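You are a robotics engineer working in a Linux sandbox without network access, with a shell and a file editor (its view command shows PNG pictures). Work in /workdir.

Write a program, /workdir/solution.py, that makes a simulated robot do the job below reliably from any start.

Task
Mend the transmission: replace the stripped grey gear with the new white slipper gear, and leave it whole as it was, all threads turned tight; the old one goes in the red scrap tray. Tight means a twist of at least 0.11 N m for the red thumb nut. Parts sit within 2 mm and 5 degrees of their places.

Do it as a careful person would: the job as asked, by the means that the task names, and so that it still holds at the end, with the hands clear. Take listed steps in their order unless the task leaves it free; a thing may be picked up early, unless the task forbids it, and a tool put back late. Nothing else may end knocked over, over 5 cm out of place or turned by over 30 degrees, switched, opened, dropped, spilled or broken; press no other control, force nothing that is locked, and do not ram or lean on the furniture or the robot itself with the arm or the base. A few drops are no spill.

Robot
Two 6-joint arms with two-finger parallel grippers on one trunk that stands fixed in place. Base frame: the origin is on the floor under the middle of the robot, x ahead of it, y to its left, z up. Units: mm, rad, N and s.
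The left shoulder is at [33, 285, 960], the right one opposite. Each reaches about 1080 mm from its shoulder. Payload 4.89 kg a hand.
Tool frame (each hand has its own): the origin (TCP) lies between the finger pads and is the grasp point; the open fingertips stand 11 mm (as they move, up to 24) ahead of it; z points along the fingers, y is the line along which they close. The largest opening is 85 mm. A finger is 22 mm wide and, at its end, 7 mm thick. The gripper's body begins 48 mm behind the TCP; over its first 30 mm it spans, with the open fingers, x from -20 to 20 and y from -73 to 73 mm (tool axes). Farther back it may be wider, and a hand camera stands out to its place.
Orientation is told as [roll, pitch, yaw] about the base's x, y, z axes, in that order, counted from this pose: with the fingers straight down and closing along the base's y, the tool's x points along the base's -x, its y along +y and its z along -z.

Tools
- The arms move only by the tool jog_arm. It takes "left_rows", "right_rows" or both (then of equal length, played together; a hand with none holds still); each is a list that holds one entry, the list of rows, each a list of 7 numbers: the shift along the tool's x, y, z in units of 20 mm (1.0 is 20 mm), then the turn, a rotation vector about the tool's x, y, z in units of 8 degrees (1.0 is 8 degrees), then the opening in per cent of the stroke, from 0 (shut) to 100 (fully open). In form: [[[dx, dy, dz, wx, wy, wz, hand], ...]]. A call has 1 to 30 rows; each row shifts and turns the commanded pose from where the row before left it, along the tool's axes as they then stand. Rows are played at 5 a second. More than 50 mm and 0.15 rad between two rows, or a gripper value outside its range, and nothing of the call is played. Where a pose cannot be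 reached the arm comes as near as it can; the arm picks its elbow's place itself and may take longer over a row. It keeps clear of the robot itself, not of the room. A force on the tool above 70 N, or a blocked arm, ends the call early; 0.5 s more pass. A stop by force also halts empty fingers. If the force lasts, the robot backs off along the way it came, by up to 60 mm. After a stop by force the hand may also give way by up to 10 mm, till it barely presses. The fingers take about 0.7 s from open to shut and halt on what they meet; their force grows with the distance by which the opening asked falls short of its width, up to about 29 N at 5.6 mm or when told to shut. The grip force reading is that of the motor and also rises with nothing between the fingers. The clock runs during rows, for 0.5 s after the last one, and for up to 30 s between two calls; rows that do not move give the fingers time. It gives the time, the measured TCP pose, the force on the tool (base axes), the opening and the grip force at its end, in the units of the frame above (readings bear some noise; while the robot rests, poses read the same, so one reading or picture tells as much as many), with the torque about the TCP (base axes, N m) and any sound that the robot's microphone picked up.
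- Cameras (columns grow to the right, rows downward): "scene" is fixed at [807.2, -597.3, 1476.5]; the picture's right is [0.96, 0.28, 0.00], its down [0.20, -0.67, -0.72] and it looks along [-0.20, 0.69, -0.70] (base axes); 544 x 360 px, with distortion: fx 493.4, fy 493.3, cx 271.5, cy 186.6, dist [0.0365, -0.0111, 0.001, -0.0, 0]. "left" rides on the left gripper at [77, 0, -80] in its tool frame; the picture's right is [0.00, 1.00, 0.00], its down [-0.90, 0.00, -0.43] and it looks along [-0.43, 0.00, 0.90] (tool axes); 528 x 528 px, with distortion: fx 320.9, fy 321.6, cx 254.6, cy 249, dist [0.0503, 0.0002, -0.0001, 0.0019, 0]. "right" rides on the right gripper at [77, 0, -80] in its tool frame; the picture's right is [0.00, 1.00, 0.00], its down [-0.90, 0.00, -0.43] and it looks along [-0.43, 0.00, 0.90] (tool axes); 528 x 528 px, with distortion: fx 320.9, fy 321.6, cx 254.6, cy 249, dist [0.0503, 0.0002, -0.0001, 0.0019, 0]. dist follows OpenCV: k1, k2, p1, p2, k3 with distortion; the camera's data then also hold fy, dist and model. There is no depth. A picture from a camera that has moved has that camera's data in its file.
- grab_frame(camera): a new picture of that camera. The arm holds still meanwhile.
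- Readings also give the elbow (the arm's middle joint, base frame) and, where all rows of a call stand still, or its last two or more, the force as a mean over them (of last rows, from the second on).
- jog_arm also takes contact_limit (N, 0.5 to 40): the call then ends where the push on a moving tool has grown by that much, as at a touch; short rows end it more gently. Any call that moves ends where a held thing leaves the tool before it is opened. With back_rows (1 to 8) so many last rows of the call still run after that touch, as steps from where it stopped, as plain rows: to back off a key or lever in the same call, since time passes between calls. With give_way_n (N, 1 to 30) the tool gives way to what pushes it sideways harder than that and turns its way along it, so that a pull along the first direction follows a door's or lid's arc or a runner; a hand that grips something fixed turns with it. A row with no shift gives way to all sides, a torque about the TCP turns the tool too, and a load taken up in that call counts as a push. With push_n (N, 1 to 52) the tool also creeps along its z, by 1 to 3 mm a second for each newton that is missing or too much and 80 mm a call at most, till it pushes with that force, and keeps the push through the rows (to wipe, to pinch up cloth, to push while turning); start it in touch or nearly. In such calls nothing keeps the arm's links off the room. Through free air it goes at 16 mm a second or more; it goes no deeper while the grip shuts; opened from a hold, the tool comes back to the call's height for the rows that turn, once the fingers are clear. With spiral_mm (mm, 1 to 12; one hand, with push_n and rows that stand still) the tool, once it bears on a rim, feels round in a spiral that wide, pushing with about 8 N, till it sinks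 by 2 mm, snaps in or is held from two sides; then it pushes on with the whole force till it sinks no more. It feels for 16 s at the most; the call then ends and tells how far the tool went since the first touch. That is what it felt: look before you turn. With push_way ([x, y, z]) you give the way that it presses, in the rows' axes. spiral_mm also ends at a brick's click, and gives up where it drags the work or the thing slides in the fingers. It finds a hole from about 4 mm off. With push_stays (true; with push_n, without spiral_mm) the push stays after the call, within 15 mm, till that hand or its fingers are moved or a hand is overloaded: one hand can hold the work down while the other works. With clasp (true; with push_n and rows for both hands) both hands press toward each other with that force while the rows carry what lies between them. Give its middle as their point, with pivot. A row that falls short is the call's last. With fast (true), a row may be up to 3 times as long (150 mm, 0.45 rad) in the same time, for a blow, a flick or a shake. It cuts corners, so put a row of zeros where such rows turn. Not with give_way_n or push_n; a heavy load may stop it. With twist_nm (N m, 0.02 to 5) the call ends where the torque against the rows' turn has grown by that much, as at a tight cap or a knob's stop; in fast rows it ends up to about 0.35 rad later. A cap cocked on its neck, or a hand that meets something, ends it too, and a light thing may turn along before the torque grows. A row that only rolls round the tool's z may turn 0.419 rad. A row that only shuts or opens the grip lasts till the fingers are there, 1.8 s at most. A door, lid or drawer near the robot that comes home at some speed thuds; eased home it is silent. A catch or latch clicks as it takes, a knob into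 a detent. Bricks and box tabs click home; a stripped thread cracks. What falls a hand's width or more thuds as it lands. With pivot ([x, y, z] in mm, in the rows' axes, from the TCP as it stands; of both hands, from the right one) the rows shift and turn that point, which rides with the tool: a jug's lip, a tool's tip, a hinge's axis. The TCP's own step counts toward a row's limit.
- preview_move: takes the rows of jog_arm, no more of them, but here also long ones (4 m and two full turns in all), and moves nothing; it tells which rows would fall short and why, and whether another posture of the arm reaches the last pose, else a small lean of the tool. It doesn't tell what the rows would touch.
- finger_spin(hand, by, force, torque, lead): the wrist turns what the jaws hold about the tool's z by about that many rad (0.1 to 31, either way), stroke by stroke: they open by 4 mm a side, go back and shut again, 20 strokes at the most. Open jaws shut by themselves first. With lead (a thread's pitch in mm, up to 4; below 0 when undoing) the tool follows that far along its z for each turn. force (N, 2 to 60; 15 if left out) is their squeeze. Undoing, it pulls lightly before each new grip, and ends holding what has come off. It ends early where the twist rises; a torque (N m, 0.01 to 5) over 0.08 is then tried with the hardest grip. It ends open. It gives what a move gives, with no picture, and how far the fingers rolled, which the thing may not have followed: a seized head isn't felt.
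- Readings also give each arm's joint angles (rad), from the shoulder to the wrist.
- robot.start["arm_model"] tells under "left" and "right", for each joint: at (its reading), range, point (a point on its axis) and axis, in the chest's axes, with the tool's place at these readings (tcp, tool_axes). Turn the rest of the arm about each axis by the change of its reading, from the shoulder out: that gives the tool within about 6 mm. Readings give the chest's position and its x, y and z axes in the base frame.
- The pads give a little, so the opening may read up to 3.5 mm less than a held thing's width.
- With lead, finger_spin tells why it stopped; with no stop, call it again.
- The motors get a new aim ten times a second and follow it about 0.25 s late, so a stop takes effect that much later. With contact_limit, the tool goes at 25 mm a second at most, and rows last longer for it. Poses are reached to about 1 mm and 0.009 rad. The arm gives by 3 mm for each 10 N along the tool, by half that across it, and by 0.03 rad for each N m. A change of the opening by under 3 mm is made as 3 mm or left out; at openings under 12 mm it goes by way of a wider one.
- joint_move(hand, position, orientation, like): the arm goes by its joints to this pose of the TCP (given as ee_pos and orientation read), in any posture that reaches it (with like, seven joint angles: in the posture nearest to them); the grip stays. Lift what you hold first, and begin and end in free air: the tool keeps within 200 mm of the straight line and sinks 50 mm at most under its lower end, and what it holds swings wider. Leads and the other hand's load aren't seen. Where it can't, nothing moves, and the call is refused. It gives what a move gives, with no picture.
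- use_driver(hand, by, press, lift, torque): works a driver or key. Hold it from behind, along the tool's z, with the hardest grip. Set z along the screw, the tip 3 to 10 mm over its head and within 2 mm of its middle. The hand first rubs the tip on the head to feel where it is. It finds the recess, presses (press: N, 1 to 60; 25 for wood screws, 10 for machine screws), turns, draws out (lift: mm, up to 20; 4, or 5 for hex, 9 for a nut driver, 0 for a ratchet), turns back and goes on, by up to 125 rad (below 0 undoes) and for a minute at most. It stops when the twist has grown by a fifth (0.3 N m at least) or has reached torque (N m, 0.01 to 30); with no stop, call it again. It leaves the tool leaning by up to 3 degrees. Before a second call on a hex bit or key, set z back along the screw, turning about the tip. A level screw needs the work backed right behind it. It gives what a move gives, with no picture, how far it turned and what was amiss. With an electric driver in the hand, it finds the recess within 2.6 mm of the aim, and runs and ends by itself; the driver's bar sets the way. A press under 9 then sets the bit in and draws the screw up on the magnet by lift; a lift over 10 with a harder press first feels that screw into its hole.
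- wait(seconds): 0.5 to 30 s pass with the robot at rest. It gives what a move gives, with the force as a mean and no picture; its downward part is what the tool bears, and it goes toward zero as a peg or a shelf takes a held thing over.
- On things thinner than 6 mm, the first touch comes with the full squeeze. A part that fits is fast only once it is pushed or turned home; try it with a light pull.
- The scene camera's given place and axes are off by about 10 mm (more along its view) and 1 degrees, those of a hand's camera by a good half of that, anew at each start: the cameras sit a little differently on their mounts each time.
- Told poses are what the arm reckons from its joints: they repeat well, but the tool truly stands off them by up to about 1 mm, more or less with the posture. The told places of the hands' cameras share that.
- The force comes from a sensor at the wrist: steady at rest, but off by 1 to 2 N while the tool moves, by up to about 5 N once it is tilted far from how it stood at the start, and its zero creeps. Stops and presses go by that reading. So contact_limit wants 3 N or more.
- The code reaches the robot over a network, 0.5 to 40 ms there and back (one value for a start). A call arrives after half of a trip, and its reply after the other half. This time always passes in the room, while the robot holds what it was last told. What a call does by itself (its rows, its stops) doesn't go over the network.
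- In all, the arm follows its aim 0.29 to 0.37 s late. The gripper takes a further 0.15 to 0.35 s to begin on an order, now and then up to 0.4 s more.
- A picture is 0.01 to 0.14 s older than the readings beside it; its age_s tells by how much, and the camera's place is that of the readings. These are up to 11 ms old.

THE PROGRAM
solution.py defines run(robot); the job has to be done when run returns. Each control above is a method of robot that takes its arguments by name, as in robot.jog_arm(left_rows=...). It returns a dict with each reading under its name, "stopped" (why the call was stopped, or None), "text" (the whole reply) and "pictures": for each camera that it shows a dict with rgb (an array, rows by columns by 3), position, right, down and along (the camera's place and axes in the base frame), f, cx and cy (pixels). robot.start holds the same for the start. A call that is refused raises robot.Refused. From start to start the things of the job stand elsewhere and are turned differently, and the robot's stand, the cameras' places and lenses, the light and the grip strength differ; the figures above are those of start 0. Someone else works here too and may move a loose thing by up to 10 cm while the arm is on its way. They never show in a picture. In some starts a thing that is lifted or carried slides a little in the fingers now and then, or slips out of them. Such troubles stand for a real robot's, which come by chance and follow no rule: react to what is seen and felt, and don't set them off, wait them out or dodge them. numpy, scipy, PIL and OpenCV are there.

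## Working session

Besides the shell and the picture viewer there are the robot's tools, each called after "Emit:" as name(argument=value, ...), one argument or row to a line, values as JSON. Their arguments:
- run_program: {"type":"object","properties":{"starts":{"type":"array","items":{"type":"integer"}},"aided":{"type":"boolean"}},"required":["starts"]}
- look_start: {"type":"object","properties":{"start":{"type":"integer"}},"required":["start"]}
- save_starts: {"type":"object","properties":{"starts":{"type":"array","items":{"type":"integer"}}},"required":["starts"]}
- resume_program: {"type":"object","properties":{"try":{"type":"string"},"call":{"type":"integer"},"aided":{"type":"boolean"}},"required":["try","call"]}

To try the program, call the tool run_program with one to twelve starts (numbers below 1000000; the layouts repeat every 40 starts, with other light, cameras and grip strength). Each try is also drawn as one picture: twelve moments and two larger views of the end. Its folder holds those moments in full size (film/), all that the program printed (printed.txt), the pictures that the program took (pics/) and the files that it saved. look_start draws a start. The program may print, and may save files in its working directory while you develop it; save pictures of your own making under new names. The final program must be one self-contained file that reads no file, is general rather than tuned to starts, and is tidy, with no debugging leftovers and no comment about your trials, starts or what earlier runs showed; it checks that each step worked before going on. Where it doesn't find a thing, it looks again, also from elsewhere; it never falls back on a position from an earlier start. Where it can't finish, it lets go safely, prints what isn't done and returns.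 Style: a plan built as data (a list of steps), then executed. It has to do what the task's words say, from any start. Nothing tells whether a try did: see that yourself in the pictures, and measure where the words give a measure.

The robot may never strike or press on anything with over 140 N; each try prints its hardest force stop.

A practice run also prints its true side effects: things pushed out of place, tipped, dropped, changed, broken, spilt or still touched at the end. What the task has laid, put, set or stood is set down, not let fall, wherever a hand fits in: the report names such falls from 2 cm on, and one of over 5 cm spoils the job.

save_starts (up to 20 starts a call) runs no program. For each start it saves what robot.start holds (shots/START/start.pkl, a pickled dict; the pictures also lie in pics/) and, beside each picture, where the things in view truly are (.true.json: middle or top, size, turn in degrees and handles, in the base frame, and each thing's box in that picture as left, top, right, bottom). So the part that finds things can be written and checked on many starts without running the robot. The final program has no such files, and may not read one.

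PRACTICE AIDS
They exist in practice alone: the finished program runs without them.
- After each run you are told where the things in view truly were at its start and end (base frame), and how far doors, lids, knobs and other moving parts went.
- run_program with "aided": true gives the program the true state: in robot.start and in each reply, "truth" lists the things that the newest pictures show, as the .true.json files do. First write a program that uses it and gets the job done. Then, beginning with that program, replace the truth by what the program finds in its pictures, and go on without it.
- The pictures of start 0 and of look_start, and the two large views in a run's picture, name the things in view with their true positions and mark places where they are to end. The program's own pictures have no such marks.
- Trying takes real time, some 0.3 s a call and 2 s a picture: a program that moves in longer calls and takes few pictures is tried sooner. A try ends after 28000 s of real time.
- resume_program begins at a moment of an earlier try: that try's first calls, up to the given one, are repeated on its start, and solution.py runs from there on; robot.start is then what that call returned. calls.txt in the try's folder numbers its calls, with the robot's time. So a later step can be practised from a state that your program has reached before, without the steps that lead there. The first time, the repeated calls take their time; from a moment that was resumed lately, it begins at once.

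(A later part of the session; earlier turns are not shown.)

Emit:
run_program(
  starts=[339,340,341,342,343,344,345,346,347,348,349,350],
  aided=true,
)

```text
start 339: the program ran to its end; ended at 525 s after 329 calls; force stops 0; side effects: none; picture: runs/031_start339/film.png
truly, at the start (base frame, mm): white slipper gear middle [858.0, -14.0, 754.0], turned -55.0 degrees; silver pressure plate middle [757.0, 49.0, 807.0], turned -45.0 degrees; green slipper spring middle [757.0, 49.0, 818.0], turned -45.0 degrees; red thumb nut middle [757.0, 49.0, 829.0], turned -45.0 degrees; clear gear cover middle [757.0, 49.0, 815.0], turned -45.0 degrees; stripped grey gear middle [757.0, 49.0, 798.0], turned -45.0 degrees; red scrap tray top [668.0, -14.0, 754.0], turned 58.0 degrees; sponge middle [877.0, 368.0, 765.0]; red scrap tray middle [668.0, -14.0, 761.0], turned 58.0 degrees
truly, at the end (base frame, mm): white slipper gear middle [756.0, 49.0, 798.0], turned -67.0 degrees; silver pressure plate middle [757.0, 49.0, 807.0], turned -48.0 degrees; green slipper spring middle [757.0, 49.0, 818.0], turned -47.0 degrees; red thumb nut middle [757.0, 49.0, 829.0], turned 71.0 degrees; clear gear cover middle [757.0, 49.0, 815.0], turned -45.0 degrees; stripped grey gear middle [671.0, -13.0, 758.0], turned -77.0 degrees; red scrap tray top [668.0, -14.0, 754.0], turned 58.0 degrees; red scrap tray middle [668.0, -14.0, 761.0], turned 58.0 degrees; green pack plug middle [924.0, 48.0, 753.0], turned 49.0 degrees; green pack lead middle [961.0, 7.0, 753.0]; gold pack plug middle [963.0, 87.0, 753.0], turned 49.0 degrees; gold pack lead middle [1000.0, 45.0, 753.0]; charge current dial middle [991.0, 238.0, 806.0], turned to 0.0 degrees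 (shut -60.0, open 60.0); charger start key middle [1022.0, 206.0, 800.0], slid to -0.0 (shut 0.0, open 2.0); green label pack middle [1029.0, -60.0, 758.0], turned -45.0 degrees; gold label pack middle [1068.0, -21.0, 758.0], turned -45.0 degrees
truly, parts that move: charge current dial turns from -60 (shut) to 60 (open) degrees: 0 at the start, 0 to 0 on the way, 0 at the end; charger start key slides from 0 (shut) to 2 (open) mm: -0 at the start, -0 to -0 on the way, -0 at the end; load test key slides from 0 (shut) to 2 (open) mm: -0 at the start, -0 to -0 on the way, -0 at the end
Setback: the thumb nut slipped out
The thumb nut bears 0.22 N m.
The transmission is mended.

start 340: the program ran to its end; ended at 532 s after 341 calls; force stops 0; side effects: none; picture: runs/031_start340/film.png
truly, at the start (base frame, mm): white slipper gear middle [827.0, -194.0, 754.0], turned 72.0 degrees; silver pressure plate middle [820.0, 0.0, 807.0], turned -90.0 degrees; green slipper spring middle [820.0, 0.0, 818.0], turned -90.0 degrees; red thumb nut middle [820.0, 0.0, 829.0], turned -90.0 degrees; clear gear cover middle [820.0, 0.0, 815.0], turned -90.0 degrees; stripped grey gear middle [820.0, 0.0, 798.0], turned -90.0 degrees; red scrap tray top [740.0, 160.0, 754.0], turned -90.0 degrees; red scrap tray middle [740.0, 160.0, 761.0], turned -90.0 degrees; green label pack middle [935.0, -270.0, 758.0], turned -90.0 degrees; green pack lead middle [934.0, -175.0, 753.0]; green pack plug middle [937.0, -120.0, 753.0], turned 4.0 degrees; gold label pack middle [990.0, -270.0, 758.0], turned -90.0 degrees; gold pack lead middle [989.0, -175.0, 753.0]
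truly, at the end (base frame, mm): white slipper gear middle [820.0, 0.0, 798.0], turned -43.0 degrees; silver pressure plate middle [820.0, 0.0, 807.0], turned -93.0 degrees; green slipper spring middle [820.0, 0.0, 818.0], turned -95.0 degrees; red thumb nut middle [820.0, 0.0, 829.0], turned 13.0 degrees; clear gear cover middle [820.0, 0.0, 815.0], turned -91.0 degrees; stripped grey gear middle [743.0, 160.0, 758.0], turned -90.0 degrees; red scrap tray top [740.0, 160.0, 754.0], turned -90.0 degrees; green pack plug middle [937.0, -120.0, 753.0], turned 4.0 degrees; red scrap tray middle [740.0, 160.0, 761.0], turned -90.0 degrees; green pack lead middle [934.0, -175.0, 753.0]; gold pack plug middle [992.0, -120.0, 753.0], turned 4.0 degrees; gold pack lead middle [989.0, -175.0, 753.0]; charge current dial middle [1119.0, -32.0, 806.0], turned to 0.0 degrees (shut -60.0, open 60.0); charger start key middle [1119.0, -77.0, 800.0], slid to -0.0 (shut 0.0, open 2.0); green label pack middle [935.0, -270.0, 758.0], turned -90.0 degrees; gold label pack middle [990.0, -270.0, 758.0], turned -90.0 degrees
truly, parts that move: charge current dial turns from -60 (shut) to 60 (open) degrees: 0 at the start, 0 to 0 on the way, 0 at the end; charger start key slides from 0 (shut) to 2 (open) mm: -0 at the start, -0 to -0 on the way, -0 at the end; load test key slides from 0 (shut) to 2 (open) mm: -0 at the start, -0 to -0 on the way, -0 at the end
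The thumb nut bears 0.20 N m.
The transmission is mended.

start 341: the program ran to its end; ended at 481 s after 289 calls; force stops 0; side effects: none; picture: runs/031_start341/film.png
truly, at the start (base frame, mm): white slipper gear middle [709.0, -140.0, 754.0], turned 44.0 degrees; silver pressure plate middle [651.0, 14.0, 807.0], turned -45.0 degrees; green slipper spring middle [651.0, 14.0, 818.0], turned -45.0 degrees; red thumb nut middle [651.0, 14.0, 829.0], turned -45.0 degrees; clear gear cover middle [651.0, 14.0, 815.0], turned -45.0 degrees; stripped grey gear middle [651.0, 14.0, 798.0], turned -45.0 degrees; red scrap tray top [481.0, 71.0, 754.0], turned -45.0 degrees; sponge middle [771.0, 332.0, 765.0]; red scrap tray middle [481.0, 71.0, 761.0], turned -45.0 degrees; charge current dial middle [885.0, 203.0, 806.0], turned to 0.0 degrees (shut -60.0, open 60.0); charger start key middle [916.0, 171.0, 800.0], slid to -0.0 (shut 0.0, open 2.0)
truly, at the end (base frame, mm): white slipper gear middle [651.0, 14.0, 798.0], turned 89.0 degrees; silver pressure plate middle [650.0, 14.0, 807.0], turned -45.0 degrees; green slipper spring middle [650.0, 14.0, 818.0], turned -47.0 degrees; red thumb nut middle [651.0, 14.0, 829.0], turned 53.0 degrees; clear gear cover middle [651.0, 14.0, 815.0], turned -45.0 degrees; stripped grey gear middle [483.0, 69.0, 758.0], turned 1.0 degrees; red scrap tray top [481.0, 71.0, 754.0], turned -45.0 degrees; green pack plug middle [818.0, 13.0, 753.0], turned 49.0 degrees; red scrap tray middle [481.0, 71.0, 761.0], turned -45.0 degrees; green pack lead middle [855.0, -29.0, 753.0]; gold pack plug middle [857.0, 52.0, 753.0], turned 49.0 degrees; gold pack lead middle [894.0, 10.0, 753.0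]; charge current dial middle [885.0, 203.0, 806.0], turned to 0.0 degrees (shut -60.0, open 60.0); charger start key middle [916.0, 171.0, 800.0], slid to -0.0 (shut 0.0, open 2.0); green label pack middle [923.0, -95.0, 758.0], turned -45.0 degrees; gold label pack middle [962.0, -57.0, 758.0], turned -45.0 degrees
truly, parts that move: charge current dial turns from -60 (shut) to 60 (open) degrees: 0 at the start, 0 to 0 on the way, 0 at the end; charger start key slides from 0 (shut) to 2 (open) mm: -0 at the start, -0 to -0 on the way, -0 at the end; load test key slides from 0 (shut) to 2 (open) mm: -0 at the start, -0 to -0 on the way, -0 at the end
The thumb nut bears 0.22 N m.
The transmission is mended.

start 342: the program ran to its end; ended at 517 s after 297 calls; force stops 0; side effects: none; picture: runs/031_start342/film.png
truly, at the start (base frame, mm): white slipper gear middle [822.0, -144.0, 754.0], turned -126.0 degrees; silver pressure plate middle [721.0, 14.0, 807.0], turned -45.0 degrees; green slipper spring middle [721.0, 14.0, 818.0], turned -45.0 degrees; red thumb nut middle [721.0, 14.0, 829.0], turned -45.0 degrees; clear gear cover middle [721.0, 14.0, 815.0], turned -45.0 degrees; stripped grey gear middle [721.0, 14.0, 798.0], turned -45.0 degrees; red scrap tray top [552.0, 71.0, 754.0], turned -45.0 degrees; sponge middle [841.0, 333.0, 765.0]; red scrap tray middle [552.0, 71.0, 761.0], turned -45.0 degrees; charge current dial middle [955.0, 203.0, 806.0], turned to 0.0 degrees (shut -60.0, open 60.0); green pack lead middle [926.0, -28.0, 753.0]; green pack plug middle [889.0, 13.0, 753.0], turned 49.0 degrees; green label pack middle [994.0, -95.0, 758.0], turned -45.0 degrees
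truly, at the end (base frame, mm): white slipper gear middle [721.0, 15.0, 798.0], turned -93.0 degrees; silver pressure plate middle [721.0, 14.0, 807.0], turned -47.0 degrees; green slipper spring middle [722.0, 14.0, 818.0], turned -48.0 degrees; red thumb nut middle [721.0, 14.0, 829.0], turned 59.0 degrees; clear gear cover middle [721.0, 14.0, 815.0], turned -45.0 degrees; stripped grey gear middle [555.0, 70.0, 758.0], turned 0.0 degrees; red scrap tray top [552.0, 71.0, 754.0], turned -45.0 degrees; green pack plug middle [889.0, 13.0, 753.0], turned 49.0 degrees; red scrap tray middle [552.0, 71.0, 761.0], turned -45.0 degrees; green pack lead middle [926.0, -28.0, 753.0]; gold pack plug middle [928.0, 52.0, 753.0], turned 49.0 degrees; gold pack lead middle [965.0, 10.0, 753.0]; charge current dial middle [955.0, 203.0, 806.0], turned to 0.0 degrees (shut -60.0, open 60.0); green label pack middle [994.0, -95.0, 758.0], turned -45.0 degrees; gold label pack middle [1032.0, -56.0, 758.0], turned -45.0 degrees; pack charger middle [1000.0, 195.0, 776.0], turned -45.0 degrees
truly, parts that move: charge current dial turns from -60 (shut) to 60 (open) degrees: 0 at the start, 0 to 0 on the way, 0 at the end; charger start key slides from 0 (shut) to 2 (open) mm: -0 at the start, -0 to -0 on the way, -0 at the end
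The thumb nut bears 0.23 N m.
The transmission is mended.

start 343: the program ran to its end; ended at 475 s after 292 calls; force stops 0; side effects: none; picture: runs/031_start343/film.png
truly, at the start (base frame, mm): white slipper gear middle [728.0, -59.0, 754.0], turned 44.0 degrees; silver pressure plate middle [686.0, 49.0, 807.0], turned -45.0 degrees; green slipper spring middle [686.0, 49.0, 818.0], turned -45.0 degrees; red thumb nut middle [686.0, 49.0, 829.0], turned -45.0 degrees; clear gear cover middle [686.0, 49.0, 815.0], turned -45.0 degrees; stripped grey gear middle [686.0, 49.0, 798.0], turned -45.0 degrees; red scrap tray top [516.0, 106.0, 754.0], turned -45.0 degrees; red scrap tray middle [516.0, 106.0, 761.0], turned -45.0 degrees; sponge middle [806.0, 368.0, 765.0]; green pack plug middle [854.0, 48.0, 753.0], turned 49.0 degrees
truly, at the end (base frame, mm): white slipper gear middle [686.0, 50.0, 798.0], turned 66.0 degrees; silver pressure plate middle [686.0, 50.0, 807.0], turned -46.0 degrees; green slipper spring middle [685.0, 50.0, 818.0], turned -49.0 degrees; red thumb nut middle [686.0, 49.0, 829.0], turned 62.0 degrees; clear gear cover middle [686.0, 49.0, 815.0], turned -45.0 degrees; stripped grey gear middle [518.0, 107.0, 758.0], turned 0.0 degrees; red scrap tray top [516.0, 106.0, 754.0], turned -45.0 degrees; green pack plug middle [854.0, 48.0, 753.0], turned 49.0 degrees; red scrap tray middle [516.0, 106.0, 761.0], turned -45.0 degrees; green pack lead middle [891.0, 7.0, 753.0]; gold pack plug middle [892.0, 87.0, 753.0], turned 49.0 degrees; gold pack lead middle [930.0, 45.0, 753.0]; green label pack middle [958.0, -60.0, 758.0], turned -45.0 degrees; gold label pack middle [997.0, -21.0, 758.0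], turned -45.0 degrees; pack charger middle [965.0, 230.0, 776.0], turned -45.0 degrees; pack checker middle [1064.0, 110.0, 765.0], turned -45.0 degrees
truly, parts that move: charge current dial turns from -60 (shut) to 60 (open) degrees: 0 at the start, 0 to 0 on the way, 0 at the end; charger start key slides from 0 (shut) to 2 (open) mm: -0 at the start, -0 to -0 on the way, -0 at the end
The thumb nut bears 0.23 N m.
The transmission is mended.

start 344: the program ran to its end; ended at 520 s after 327 calls; force stops 0; side effects: none; picture: runs/031_start344/film.png
truly, at the start (base frame, mm): white slipper gear middle [745.0, -129.0, 754.0], turned 101.0 degrees; silver pressure plate middle [721.0, 14.0, 807.0], turned -45.0 degrees; green slipper spring middle [721.0, 14.0, 818.0], turned -45.0 degrees; red thumb nut middle [721.0, 14.0, 829.0], turned -45.0 degrees; clear gear cover middle [721.0, 14.0, 815.0], turned -45.0 degrees; stripped grey gear middle [721.0, 14.0, 798.0], turned -45.0 degrees; red scrap tray top [552.0, 71.0, 754.0], turned -45.0 degrees; red scrap tray middle [552.0, 71.0, 761.0], turned -45.0 degrees; sponge middle [841.0, 332.0, 765.0]
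truly, at the end (base frame, mm): white slipper gear middle [722.0, 14.0, 798.0], turned -4.0 degrees; silver pressure plate middle [721.0, 14.0, 807.0], turned -46.0 degrees; green slipper spring middle [721.0, 14.0, 818.0], turned -47.0 degrees; red thumb nut middle [721.0, 14.0, 829.0], turned 48.0 degrees; clear gear cover middle [721.0, 14.0, 815.0], turned -45.0 degrees; stripped grey gear middle [554.0, 70.0, 758.0], turned 0.0 degrees; red scrap tray top [552.0, 71.0, 754.0], turned -45.0 degrees; green pack plug middle [889.0, 13.0, 753.0], turned 49.0 degrees; red scrap tray middle [552.0, 71.0, 761.0], turned -45.0 degrees; green pack lead middle [926.0, -29.0, 753.0]; gold pack plug middle [928.0, 52.0, 753.0], turned 49.0 degrees; gold pack lead middle [965.0, 10.0, 753.0]; charge current dial middle [955.0, 203.0, 806.0], turned to 0.0 degrees (shut -60.0, open 60.0); charger start key middle [987.0, 171.0, 800.0], slid to -0.0 (shut 0.0, open 2.0); green label pack middle [993.0, -95.0, 758.0], turned -45.0 degrees; gold label pack middle [1032.0, -57.0, 758.0], turned -45.0 degrees
truly, parts that move: charge current dial turns from -60 (shut) to 60 (open) degrees: 0 at the start, 0 to 0 on the way, 0 at the end; charger start key slides from 0 (shut) to 2 (open) mm: -0 at the start, -0 to -0 on the way, -0 at the end; load test key slides from 0 (shut) to 2 (open) mm: -0 at the start, -0 to -0 on the way, -0 at the end
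Setback: the white gear sits askew in the fingers
The thumb nut bears 0.22 N m.
The transmission is mended.

start 345: the program ran to its end; ended at 469 s after 282 calls; force stops 0; side effects: none; picture: runs/031_start345/film.png
truly, at the start (base frame, mm): white slipper gear middle [739.0, -195.0, 754.0], turned -15.0 degrees; silver pressure plate middle [686.0, -21.0, 807.0], turned -45.0 degrees; green slipper spring middle [686.0, -21.0, 818.0], turned -45.0 degrees; red thumb nut middle [686.0, -21.0, 829.0], turned -45.0 degrees; clear gear cover middle [686.0, -21.0, 815.0], turned -45.0 degrees; stripped grey gear middle [686.0, -21.0, 798.0], turned -45.0 degrees; red scrap tray top [516.0, 36.0, 754.0], turned -45.0 degrees; sponge middle [806.0, 297.0, 765.0]; red scrap tray middle [516.0, 36.0, 761.0], turned -45.0 degrees; charge current dial middle [920.0, 168.0, 806.0], turned to 0.0 degrees (shut -60.0, open 60.0); charger start key middle [952.0, 136.0, 800.0], slid to -0.0 (shut 0.0, open 2.0); pack charger middle [965.0, 159.0, 776.0], turned -45.0 degrees
truly, at the end (base frame, mm): white slipper gear middle [686.0, -21.0, 798.0], turned -141.0 degrees; silver pressure plate middle [686.0, -21.0, 807.0], turned -46.0 degrees; red thumb nut middle [686.0, -21.0, 829.0], turned 50.0 degrees; clear gear cover middle [686.0, -21.0, 815.0], turned -45.0 degrees; stripped grey gear middle [518.0, 34.0, 758.0], turned 0.0 degrees; red scrap tray top [516.0, 36.0, 754.0], turned -45.0 degrees; green pack plug middle [854.0, -22.0, 753.0], turned 49.0 degrees; red scrap tray middle [516.0, 36.0, 761.0], turned -45.0 degrees; green pack lead middle [891.0, -64.0, 753.0]; gold pack plug middle [892.0, 17.0, 753.0], turned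 49.0 degrees; gold pack lead middle [930.0, -25.0, 753.0]; charge current dial middle [920.0, 168.0, 806.0], turned to 0.0 degrees (shut -60.0, open 60.0); charger start key middle [952.0, 136.0, 800.0], slid to -0.0 (shut 0.0, open 2.0); green label pack middle [958.0, -130.0, 758.0], turned -45.0 degrees; gold label pack middle [997.0, -92.0, 758.0], turned -45.0 degrees; pack charger middle [965.0, 159.0, 776.0], turned -45.0 degrees
truly, parts that move: charge current dial turns from -60 (shut) to 60 (open) degrees: 0 at the start, 0 to 0 on the way, 0 at the end; charger start key slides from 0 (shut) to 2 (open) mm: -0 at the start, -0 to -0 on the way, -0 at the end; load test key slides from 0 (shut) to 2 (open) mm: -0 at the start, -0 to -0 on the way, -0 at the end
The thumb nut bears 0.22 N m.
The transmission is mended.

start 346: the program ran to its end; ended at 498 s after 296 calls; force stops 0; side effects: none; picture: runs/031_start346/film.png
truly, at the start (base frame, mm): white slipper gear middle [762.0, -65.0, 754.0], turned 26.0 degrees; silver pressure plate middle [615.0, 49.0, 807.0], turned -45.0 degrees; green slipper spring middle [615.0, 49.0, 818.0], turned -45.0 degrees; red thumb nut middle [615.0, 49.0, 829.0], turned -45.0 degrees; clear gear cover middle [615.0, 49.0, 815.0], turned -45.0 degrees; stripped grey gear middle [615.0, 49.0, 798.0], turned -45.0 degrees; red scrap tray top [445.0, 106.0, 754.0], turned -45.0 degrees; charge current dial middle [849.0, 238.0, 806.0], turned to 0.0 degrees (shut -60.0, open 60.0); sponge middle [735.0, 368.0, 765.0]; charger start key middle [881.0, 206.0, 800.0], slid to -0.0 (shut 0.0, open 2.0); pack charger middle [894.0, 230.0, 776.0], turned -45.0 degrees; gold pack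 plug middle [822.0, 87.0, 753.0], turned 49.0 degrees; green pack plug middle [783.0, 48.0, 753.0], turned 49.0 degrees; red scrap tray middle [445.0, 106.0, 761.0], turned -45.0 degrees; gold pack lead middle [859.0, 45.0, 753.0]; green pack lead middle [820.0, 7.0, 753.0]
truly, at the end (base frame, mm): white slipper gear middle [615.0, 49.0, 798.0], turned 48.0 degrees; silver pressure plate middle [615.0, 49.0, 807.0], turned -47.0 degrees; green slipper spring middle [615.0, 49.0, 818.0], turned -49.0 degrees; red thumb nut middle [615.0, 49.0, 829.0], turned 58.0 degrees; clear gear cover middle [615.0, 49.0, 815.0], turned -45.0 degrees; stripped grey gear middle [447.0, 105.0, 758.0], turned 1.0 degrees; red scrap tray top [445.0, 106.0, 754.0], turned -45.0 degrees; green pack plug middle [783.0, 48.0, 753.0], turned 49.0 degrees; red scrap tray middle [445.0, 106.0, 761.0], turned -45.0 degrees; green pack lead middle [820.0, 7.0, 753.0]; gold pack plug middle [822.0, 87.0, 753.0], turned 49.0 degrees; gold pack lead middle [859.0, 45.0, 753.0]; charge current dial middle [849.0, 238.0, 806.0], turned to 0.0 degrees (shut -60.0, open 60.0); charger start key middle [881.0, 206.0, 800.0], slid to -0.0 (shut 0.0, open 2.0); green label pack middle [887.0, -60.0, 758.0], turned -45.0 degrees; gold label pack middle [926.0, -21.0, 758.0], turned -45.0 degrees
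truly, parts that move: charge current dial turns from -60 (shut) to 60 (open) degrees: 0 at the start, 0 to 0 on the way, 0 at the end; charger start key slides from 0 (shut) to 2 (open) mm: -0 at the start, -0 to -0 on the way, -0 at the end; load test key slides from 0 (shut) to 2 (open) mm: -0 at the start, -0 to -0 on the way, -0 at the end
The thumb nut bears 0.23 N m.
The transmission is mended.

start 347: the program ran to its end; ended at 472 s after 286 calls; force stops 0; side effects: none; picture: runs/031_start347/film.png
truly, at the start (base frame, mm): white slipper gear middle [657.0, -46.0, 754.0], turned 82.0 degrees; silver pressure plate middle [686.0, 120.0, 807.0], turned -45.0 degrees; green slipper spring middle [686.0, 120.0, 818.0], turned -45.0 degrees; red thumb nut middle [686.0, 120.0, 829.0], turned -45.0 degrees; clear gear cover middle [686.0, 120.0, 815.0], turned -45.0 degrees; stripped grey gear middle [686.0, 120.0, 798.0], turned -45.0 degrees; red scrap tray top [750.0, 179.0, 757.0], turned -147.0 degrees; sponge middle [806.0, 439.0, 765.0]
truly, at the end (base frame, mm): white slipper gear middle [686.0, 120.0, 798.0], turned 2.0 degrees; silver pressure plate middle [686.0, 120.0, 807.0], turned -46.0 degrees; green slipper spring middle [686.0, 120.0, 818.0], turned -47.0 degrees; red thumb nut middle [686.0, 120.0, 829.0], turned 49.0 degrees; clear gear cover middle [686.0, 120.0, 815.0], turned -45.0 degrees; stripped grey gear middle [753.0, 178.0, 761.0], turned -100.0 degrees; red scrap tray top [750.0, 179.0, 757.0], turned -147.0 degrees; red scrap tray middle [750.0, 179.0, 764.0], turned -147.0 degrees; green pack plug middle [853.0, 119.0, 753.0], turned 49.0 degrees; green pack lead middle [891.0, 78.0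, 753.0]; gold pack plug middle [892.0, 158.0, 753.0], turned 49.0 degrees; gold pack lead middle [930.0, 117.0, 753.0]; charge current dial middle [920.0, 309.0, 806.0], turned to 0.0 degrees (shut -60.0, open 60.0); charger start key middle [952.0, 278.0, 800.0], slid to -0.0 (shut 0.0, open 2.0); green label pack middle [958.0, 11.0, 758.0], turned -45.0 degrees; gold label pack middle [997.0, 50.0, 758.0], turned -45.0 degrees
truly, parts that move: charge current dial turns from -60 (shut) to 60 (open) degrees: 0 at the start, 0 to 0 on the way, 0 at the end; charger start key slides from 0 (shut) to 2 (open) mm: -0 at the start, -0 to -0 on the way, -0 at the end; load test key slides from 0 (shut) to 2 (open) mm: -0 at the start, -0 to -0 on the way, -0 at the end
The thumb nut bears 0.24 N m.
The transmission is mended.

start 348: the program ran to its end; ended at 527 s after 323 calls; force stops 0; side effects: none; picture: runs/031_start348/film.png
truly, at the start (base frame, mm): white slipper gear middle [832.0, -77.0, 754.0], turned 132.0 degrees; silver pressure plate middle [686.0, 49.0, 807.0], turned -45.0 degrees; green slipper spring middle [686.0, 49.0, 818.0], turned -45.0 degrees; red thumb nut middle [686.0, 49.0, 829.0], turned -45.0 degrees; clear gear cover middle [686.0, 49.0, 815.0], turned -45.0 degrees; stripped grey gear middle [686.0, 49.0, 798.0], turned -45.0 degrees; red scrap tray top [516.0, 106.0, 754.0], turned -45.0 degrees; sponge middle [806.0, 368.0, 765.0]; red scrap tray middle [516.0, 106.0, 761.0], turned -45.0 degrees; charge current dial middle [920.0, 238.0, 806.0], turned to 0.0 degrees (shut -60.0, open 60.0); charger start key middle [952.0, 206.0, 800.0], slid to -0.0 (shut 0.0, open 2.0)
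truly, at the end (base frame, mm): white slipper gear middle [686.0, 49.0, 798.0], turned 165.0 degrees; silver pressure plate middle [686.0, 50.0, 807.0], turned -46.0 degrees; green slipper spring middle [686.0, 49.0, 818.0], turned -50.0 degrees; red thumb nut middle [686.0, 49.0, 829.0], turned 98.0 degrees; clear gear cover middle [686.0, 49.0, 815.0], turned -45.0 degrees; stripped grey gear middle [519.0, 106.0, 758.0], turned 0.0 degrees; red scrap tray top [516.0, 106.0, 754.0], turned -45.0 degrees; green pack plug middle [854.0, 48.0, 753.0], turned 49.0 degrees; red scrap tray middle [516.0, 106.0, 761.0], turned -45.0 degrees; green pack lead middle [891.0, 7.0, 753.0]; gold pack plug middle [892.0, 87.0, 753.0], turned 49.0 degrees; gold pack lead middle [930.0, 45.0, 753.0]; charge current dial middle [920.0, 238.0, 806.0], turned to 0.0 degrees (shut -60.0, open 60.0); charger start key middle [952.0, 206.0, 800.0], slid to -0.0 (shut 0.0, open 2.0); green label pack middle [958.0, -60.0, 758.0], turned -45.0 degrees; gold label pack middle [997.0, -21.0, 758.0], turned -45.0 degrees
truly, parts that move: charge current dial turns from -60 (shut) to 60 (open) degrees: 0 at the start, 0 to 0 on the way, 0 at the end; charger start key slides from 0 (shut) to 2 (open) mm: -0 at the start, -0 to -0 on the way, -0 at the end; load test key slides from 0 (shut) to 2 (open) mm: -0 at the start, -0 to -0 on the way, -0 at the end
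The thumb nut bears 0.23 N m.
The transmission is mended.

start 349: the program ran to its end; ended at 572 s after 361 calls; force stops 0; side effects: none; picture: runs/031_start349/film.png
truly, at the start (base frame, mm): white slipper gear middle [854.0, -90.0, 754.0], turned -148.0 degrees; silver pressure plate middle [792.0, 85.0, 807.0], turned -45.0 degrees; green slipper spring middle [792.0, 85.0, 818.0], turned -45.0 degrees; red thumb nut middle [792.0, 85.0, 829.0], turned -45.0 degrees; clear gear cover middle [792.0, 85.0, 815.0], turned -45.0 degrees; stripped grey gear middle [792.0, 85.0, 798.0], turned -45.0 degrees; red scrap tray top [711.0, 25.0, 757.0], turned 104.0 degrees; red scrap tray middle [710.0, 24.0, 764.0], turned 104.0 degrees
truly, at the end (base frame, mm): white slipper gear middle [792.0, 85.0, 798.0], turned -104.0 degrees; silver pressure plate middle [792.0, 85.0, 807.0], turned -46.0 degrees; green slipper spring middle [791.0, 85.0, 818.0], turned -48.0 degrees; red thumb nut middle [792.0, 85.0, 829.0], turned 64.0 degrees; clear gear cover middle [792.0, 85.0, 815.0], turned -44.0 degrees; stripped grey gear middle [715.0, 24.0, 761.0], turned -31.0 degrees; red scrap tray top [711.0, 25.0, 757.0], turned 104.0 degrees; red scrap tray middle [710.0, 24.0, 764.0], turned 104.0 degrees; green pack plug middle [960.0, 83.0, 753.0], turned 49.0 degrees; green pack lead middle [997.0, 42.0, 753.0]; gold pack plug middle [998.0, 122.0, 753.0], turned 49.0 degrees; gold pack lead middle [1036.0, 81.0, 753.0]; charge current dial middle [1026.0, 274.0, 806.0], turned to 0.0 degrees (shut -60.0, open 60.0); charger start key middle [1058.0, 242.0, 800.0], slid to -0.0 (shut 0.0, open 2.0); green label pack middle [1064.0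, -25.0, 758.0], turned -45.0 degrees; gold label pack middle [1103.0, 14.0, 758.0], turned -45.0 degrees
truly, parts that move: charge current dial turns from -60 (shut) to 60 (open) degrees: 0 at the start, 0 to 0 on the way, 0 at the end; charger start key slides from 0 (shut) to 2 (open) mm: -0 at the start, -0 to -0 on the way, -0 at the end
Setback: the thumb nut does not catch the thread
The thumb nut bears 0.22 N m.
The transmission is mended.

start 350: the program ran to its end; ended at 473 s after 286 calls; force stops 0; side effects: none; picture: runs/031_start350/film.png
truly, at the start (base frame, mm): white slipper gear middle [675.0, -205.0, 754.0], turned -83.0 degrees; silver pressure plate middle [686.0, -21.0, 807.0], turned -45.0 degrees; green slipper spring middle [686.0, -21.0, 818.0], turned -45.0 degrees; red thumb nut middle [686.0, -21.0, 829.0], turned -45.0 degrees; clear gear cover middle [686.0, -21.0, 815.0], turned -45.0 degrees; stripped grey gear middle [686.0, -21.0, 798.0], turned -45.0 degrees; red scrap tray top [516.0, 35.0, 754.0], turned -45.0 degrees; red scrap tray middle [516.0, 35.0, 761.0], turned -45.0 degrees; sponge middle [806.0, 297.0, 765.0]; charge current dial middle [920.0, 168.0, 806.0], turned to 0.0 degrees (shut -60.0, open 60.0); charger start key middle [952.0, 136.0, 800.0], slid to -0.0 (shut 0.0, open 2.0); green pack plug middle [854.0, -23.0, 753.0], turned 49.0 degrees; gold pack plug middle [892.0, 16.0, 753.0], turned 49.0 degrees; pack charger middle [965.0, 159.0, 776.0], turned -45.0 degrees; green pack lead middle [891.0, -64.0, 753.0]
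truly, at the end (base frame, mm): white slipper gear middle [686.0, -21.0, 798.0], turned -82.0 degrees; silver pressure plate middle [686.0, -21.0, 807.0], turned -46.0 degrees; green slipper spring middle [686.0, -21.0, 818.0], turned -48.0 degrees; red thumb nut middle [686.0, -21.0, 829.0], turned 81.0 degrees; clear gear cover middle [686.0, -21.0, 815.0], turned -45.0 degrees; stripped grey gear middle [519.0, 36.0, 758.0], turned -1.0 degrees; red scrap tray top [516.0, 35.0, 754.0], turned -45.0 degrees; green pack plug middle [854.0, -23.0, 753.0], turned 49.0 degrees; red scrap tray middle [516.0, 35.0, 761.0], turned -45.0 degrees; green pack lead middle [891.0, -64.0, 753.0]; gold pack plug middle [892.0, 16.0, 753.0], turned 49.0 degrees; gold pack lead middle [930.0, -25.0, 753.0]; charge current dial middle [920.0, 168.0, 806.0], turned to 0.0 degrees (shut -60.0, open 60.0); charger start key middle [952.0, 136.0, 800.0], slid to -0.0 (shut 0.0, open 2.0); green label pack middle [958.0, -131.0, 758.0], turned -45.0 degrees; gold label pack middle [997.0, -92.0, 758.0], turned -45.0 degrees
truly, parts that move: charge current dial turns from -60 (shut) to 60 (open) degrees: 0 at the start, 0 to 0 on the way, 0 at the end; charger start key slides from 0 (shut) to 2 (open) mm: -0 at the start, -0 to -0 on the way, -0 at the end; load test key slides from 0 (shut) to 2 (open) mm: -0 at the start, -0 to -0 on the way, -0 at the end
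The thumb nut bears 0.24 N m.
The transmission is mended.
```

```bash
cd /workdir/runs; grep -B22 -A40 "SETBACK" 031_start349/log.txt | grep -v -E " pic |centre_on|hover" | cut -c1-175 | head -50; grep -B6 -A3 "SETBACK" 031_start344/log.txt | grep -v -E " pic |centre_on|hover" | cut -c1-175;  grep -B3 -A12 "SETBACK" 031_start339/log.txt | grep -v -E " pic |centre_on|hover" | cut -c1-175
```

```text
[350.4 #226] l screw_on>pick_up>take_hold>reach_round [811.7 197.  798.9] yaw -1.00 gap 34.8 sq 0.1 f [ 0.  -0.5  1.2] tw 0.01 
[354.1 #229] l screw_on>pick_up>take_hold>reach_round [809.9 197.5 775.1] yaw -1.00 gap 34.8 sq 0.0 f [ 0.4 -0.1  1.2] tw 0.03 
[355.6 #230] l screw_on>pick_up>take_hold>grip [809.9 197.5 775.1] yaw -1.00 gap 20.5 sq 33.4 f [ 0.7 -0.3  1.2] tw 0.02 
[358.4 #231] l screw_on>pick_up>lift [809.7 197.6 868.2] yaw -1.00 gap 20.5 sq 34.4 f [-0.5 -0.4  0.1] tw -0.01 
[360.6 #232] l screw_on>start_thread [793.6  85.4 867.9] yaw -0.00 gap 20.5 sq 33.6 f [0.5 0.  0.3] tw 0.01 
[361.5 #233] l screw_on>start_thread>line_up [793.7  85.7 868. ] yaw -0.00 gap 20.5 sq 33.9 f [0.3 0.4 0.4] tw 0.0 
[363.7 #234] l screw_on>start_thread>line_up [793.7  85.7 867.8] yaw 2.59 gap 20.5 sq 34.1 f [ 0.1 -0.2  1. ] tw 0.02 
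[363.7 #235]       TRUE nut [795.0, 85.0, 850.0] yaw 102.0 tilt 1
[363.7 #235]       find thumb nut.held [791.3  86.3] score 0.85/0.42 span 6
[368.6 #239] l screw_on>start_thread>lower_onto_shaft [794.3  84.4 854.9] yaw 2.60 gap 20.5 sq 33.5 f [ 0.2 -0.2  2.3] tw 0.02 stopped in row 5 (left hand): TOUCH
[374.5 #240] l screw_on>start_thread [790.1  86.1 854.7] yaw -0.41 gap 20.5 sq 33.6 f [ 0.6 -1.1  1.5] tw 0.02 
[375.7 #241] l screw_on>start_thread>nut_is_fast [790.3  86.2 857.4] yaw -0.41 gap 20.5 sq 33.9 f [0.7 0.2 0.7] tw 0.02 
[376.9 #242] l screw_on>start_thread>nut_is_fast [790.   86.3 859.6] yaw -0.41 gap 20.5 sq 34.1 f [ 0.8 -0.9  0.5] tw 0.01 
[382.8 #243] l screw_on>start_thread [795.1  85.7 855. ] yaw -3.01 gap 20.5 sq 34.0 f [-0.2 -0.5  1. ] tw 0.03 
[384.0 #244] l screw_on>start_thread>nut_is_fast [795.2  85.9 857.3] yaw -3.01 gap 20.5 sq 33.8 f [0.1 0.2 0.8] tw 0.02 
[385.2 #245] l screw_on>start_thread>nut_is_fast [795.1  85.8 860.1] yaw -3.01 gap 20.5 sq 33.6 f [ 0.  -0.3  0.2] tw 0.02 
[385.2 #245] SETBACK the thumb nut does not catch the thread
[386.3 #246] l recover>free_the_hand [795.1  85.7 867. ] yaw -3.01 gap 20.5 sq 34.3 f [ 0.   0.4 -0.6] tw -0.01 
[387.9 #247] l recover>free_the_hand>park [795.3  85.7 867.6] yaw -1.00 gap 20.5 sq 33.8 f [ 0.7 -0.4  0. ] tw 0.0 
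[389.2 #248] l recover>free_the_hand>park [809.2 199.  867.3] yaw -1.00 gap 20.5 sq 33.8 f [ 0.6 -0.5  0.8] tw -0.01 
[390.4 #249] l recover>free_the_hand>park>set_down [809.4 198.8 807.7] yaw -1.00 gap 20.5 sq 33.7 f [-0.2 -0.1  0.6] tw 0.02 
[393.4 #250] l recover>free_the_hand>park>set_down [809.2 198.8 773.2] yaw -1.00 gap 20.5 sq 34.5 f [ 0.9 -1.   1.7] tw 0.01 stopped in row 11 (left hand): TOUCH
[395.2 #251] l recover>free_the_hand>park>set_down>let_go [809.2 198.9 808. ] yaw -1.00 gap 34.3 sq 0.0 f [0.4 0.1 0.6] tw 0.01 
[397.2 #253]       TRUE nut [809.0, 199.0, 755.0] yaw -103.0 tilt 0
[397.2 #253]       find box None score -0.03/0.28 span 0.6
[397.2 #253]       find thumb nut.loose [809.5 199.3] score -0.03/0.80 span 15
[399.9 #256]       find box None score 0.05/0.28 span 0.6
[399.9 #256]       find thumb nut.loose [809.4 200.1] score 0.05/0.80 span 200
[408.1 #265]       find box None score -0.00/0.28 span 0.6
[408.1 #265]       find thumb nut.loose [809.3 199.3] score -0.00/0.80 span 20
[408.1 #265]       find box None score 0.04/0.28 span 0.6
[408.1 #265]       find thumb nut.loose [809.5 200.2] score 0.04/0.80 span 20
[408.1 #265]       find box None score 0.00/0.28 span 0.6
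[408.1 #265]       find thumb nut.loose [808.8 200.4] score 0.00/0.80 span 20
[411.3 #268]       find box None score 0.02/0.28 span 0.6
[411.3 #268]       find thumb nut.loose [809.6 199.7] score 0.02/0.80 span 140
[412.9 #269] l screw_on>pick_up [812.1 199.4 840.3] yaw -0.80 gap 34.3 sq 0.0 f [-0.4 -0.4  1.1] tw 0.03 
[415.5 #270] l screw_on>pick_up [811.6 199.7 799. ] yaw -0.80 gap 34.3 sq 0.2 f [ 0.5 -1.2  1.1] tw 0.01 
[415.5 #271]       find box None score -0.01/0.28 span 0.6
[244.4 #149] r fit>put_on>pick_up>lift [ 744.7 -129.1  863. ] yaw 2.00 gap 52.4 sq 39.3 f [-0.1 -0.8 -0.6] tw 0.0 
[248.3 #150] r fit>put_on>line_up [722.   14.7 863.5] yaw 0.00 gap 52.0 sq 38.4 f [-0.1 -0.7  0. ] tw 0.0 
[249.3 #151] r fit>put_on>line_up [722.   14.5 863.5] yaw 0.01 gap 52.0 sq 38.3 f [-0.1 -0.9  0.1] tw 0.0 
[249.3 #152]       TRUE new [723.0, 14.0, 850.0] yaw -15.0 tilt 1
[249.3 #152]       find white gear.held [724.7  14.2] score 0.74/0.33 span 6
[249.3 #152] SETBACK the white gear sits askew in the fingers
[250.4 #153] r recover>free_the_hand [722.   14.5 863.5] yaw 0.01 gap 52.0 sq 38.7 f [-0.2 -0.7  0.1] tw 0.0 
[251.9 #154] r recover>free_the_hand>park [ 721.6 -119.   863.5] yaw 0.40 gap 52.0 sq 38.8 f [-0.5 -0.6  0. ] tw -0.01 
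[253.2 #155] r recover>free_the_hand>park>set_down [ 721.3 -118.5  803.3] yaw 0.40 gap 52.0 sq 38.9 f [ 0.  -0.9  0.5] tw 0.0 
[349.4 #224] l screw_on>pick_up>take_hold>grip [667.8 121.6 775.9] yaw 0.00 gap 20.5 sq 29.7 f [-0.1  0.1  0.5] tw -0.03 
[351.8 #225] l screw_on>pick_up>lift [667.5 122.  855.1] yaw 0.00 gap 0.0 sq 23.7 f [-0.2 -0.1  0.3] tw -0.05 stopped in row 10 (left hand): the held thing left the tool; the 
[353.1 #226] l screw_on>pick_up>lift>settle [667.6 122.  854.9] yaw 0.00 gap 0.0 sq 24.2 f [ 0.1 -0.2  0.3] tw -0.03 
[353.1 #226] SETBACK the thumb nut slipped out
[354.5 #227] l recover>free_the_hand [667.6 121.9 854.9] yaw 0.00 gap 12.0 sq 0.1 f [ 0.1 -0.1  0.2] tw -0.03 
[355.7 #228] l recover>free_the_hand>rise [667.6 122.  879.9] yaw 0.00 gap 12.0 sq 0.0 f [-0.7  0.2 -0.2] tw -0.03 
[357.7 #230]       TRUE nut [664.0, 122.0, 755.0] yaw -46.0 tilt 0
[357.7 #230]       find box None score 0.01/0.28 span 0.6
[357.7 #230]       find thumb nut.loose [664.6 122. ] score 0.01/0.80 span 200
```

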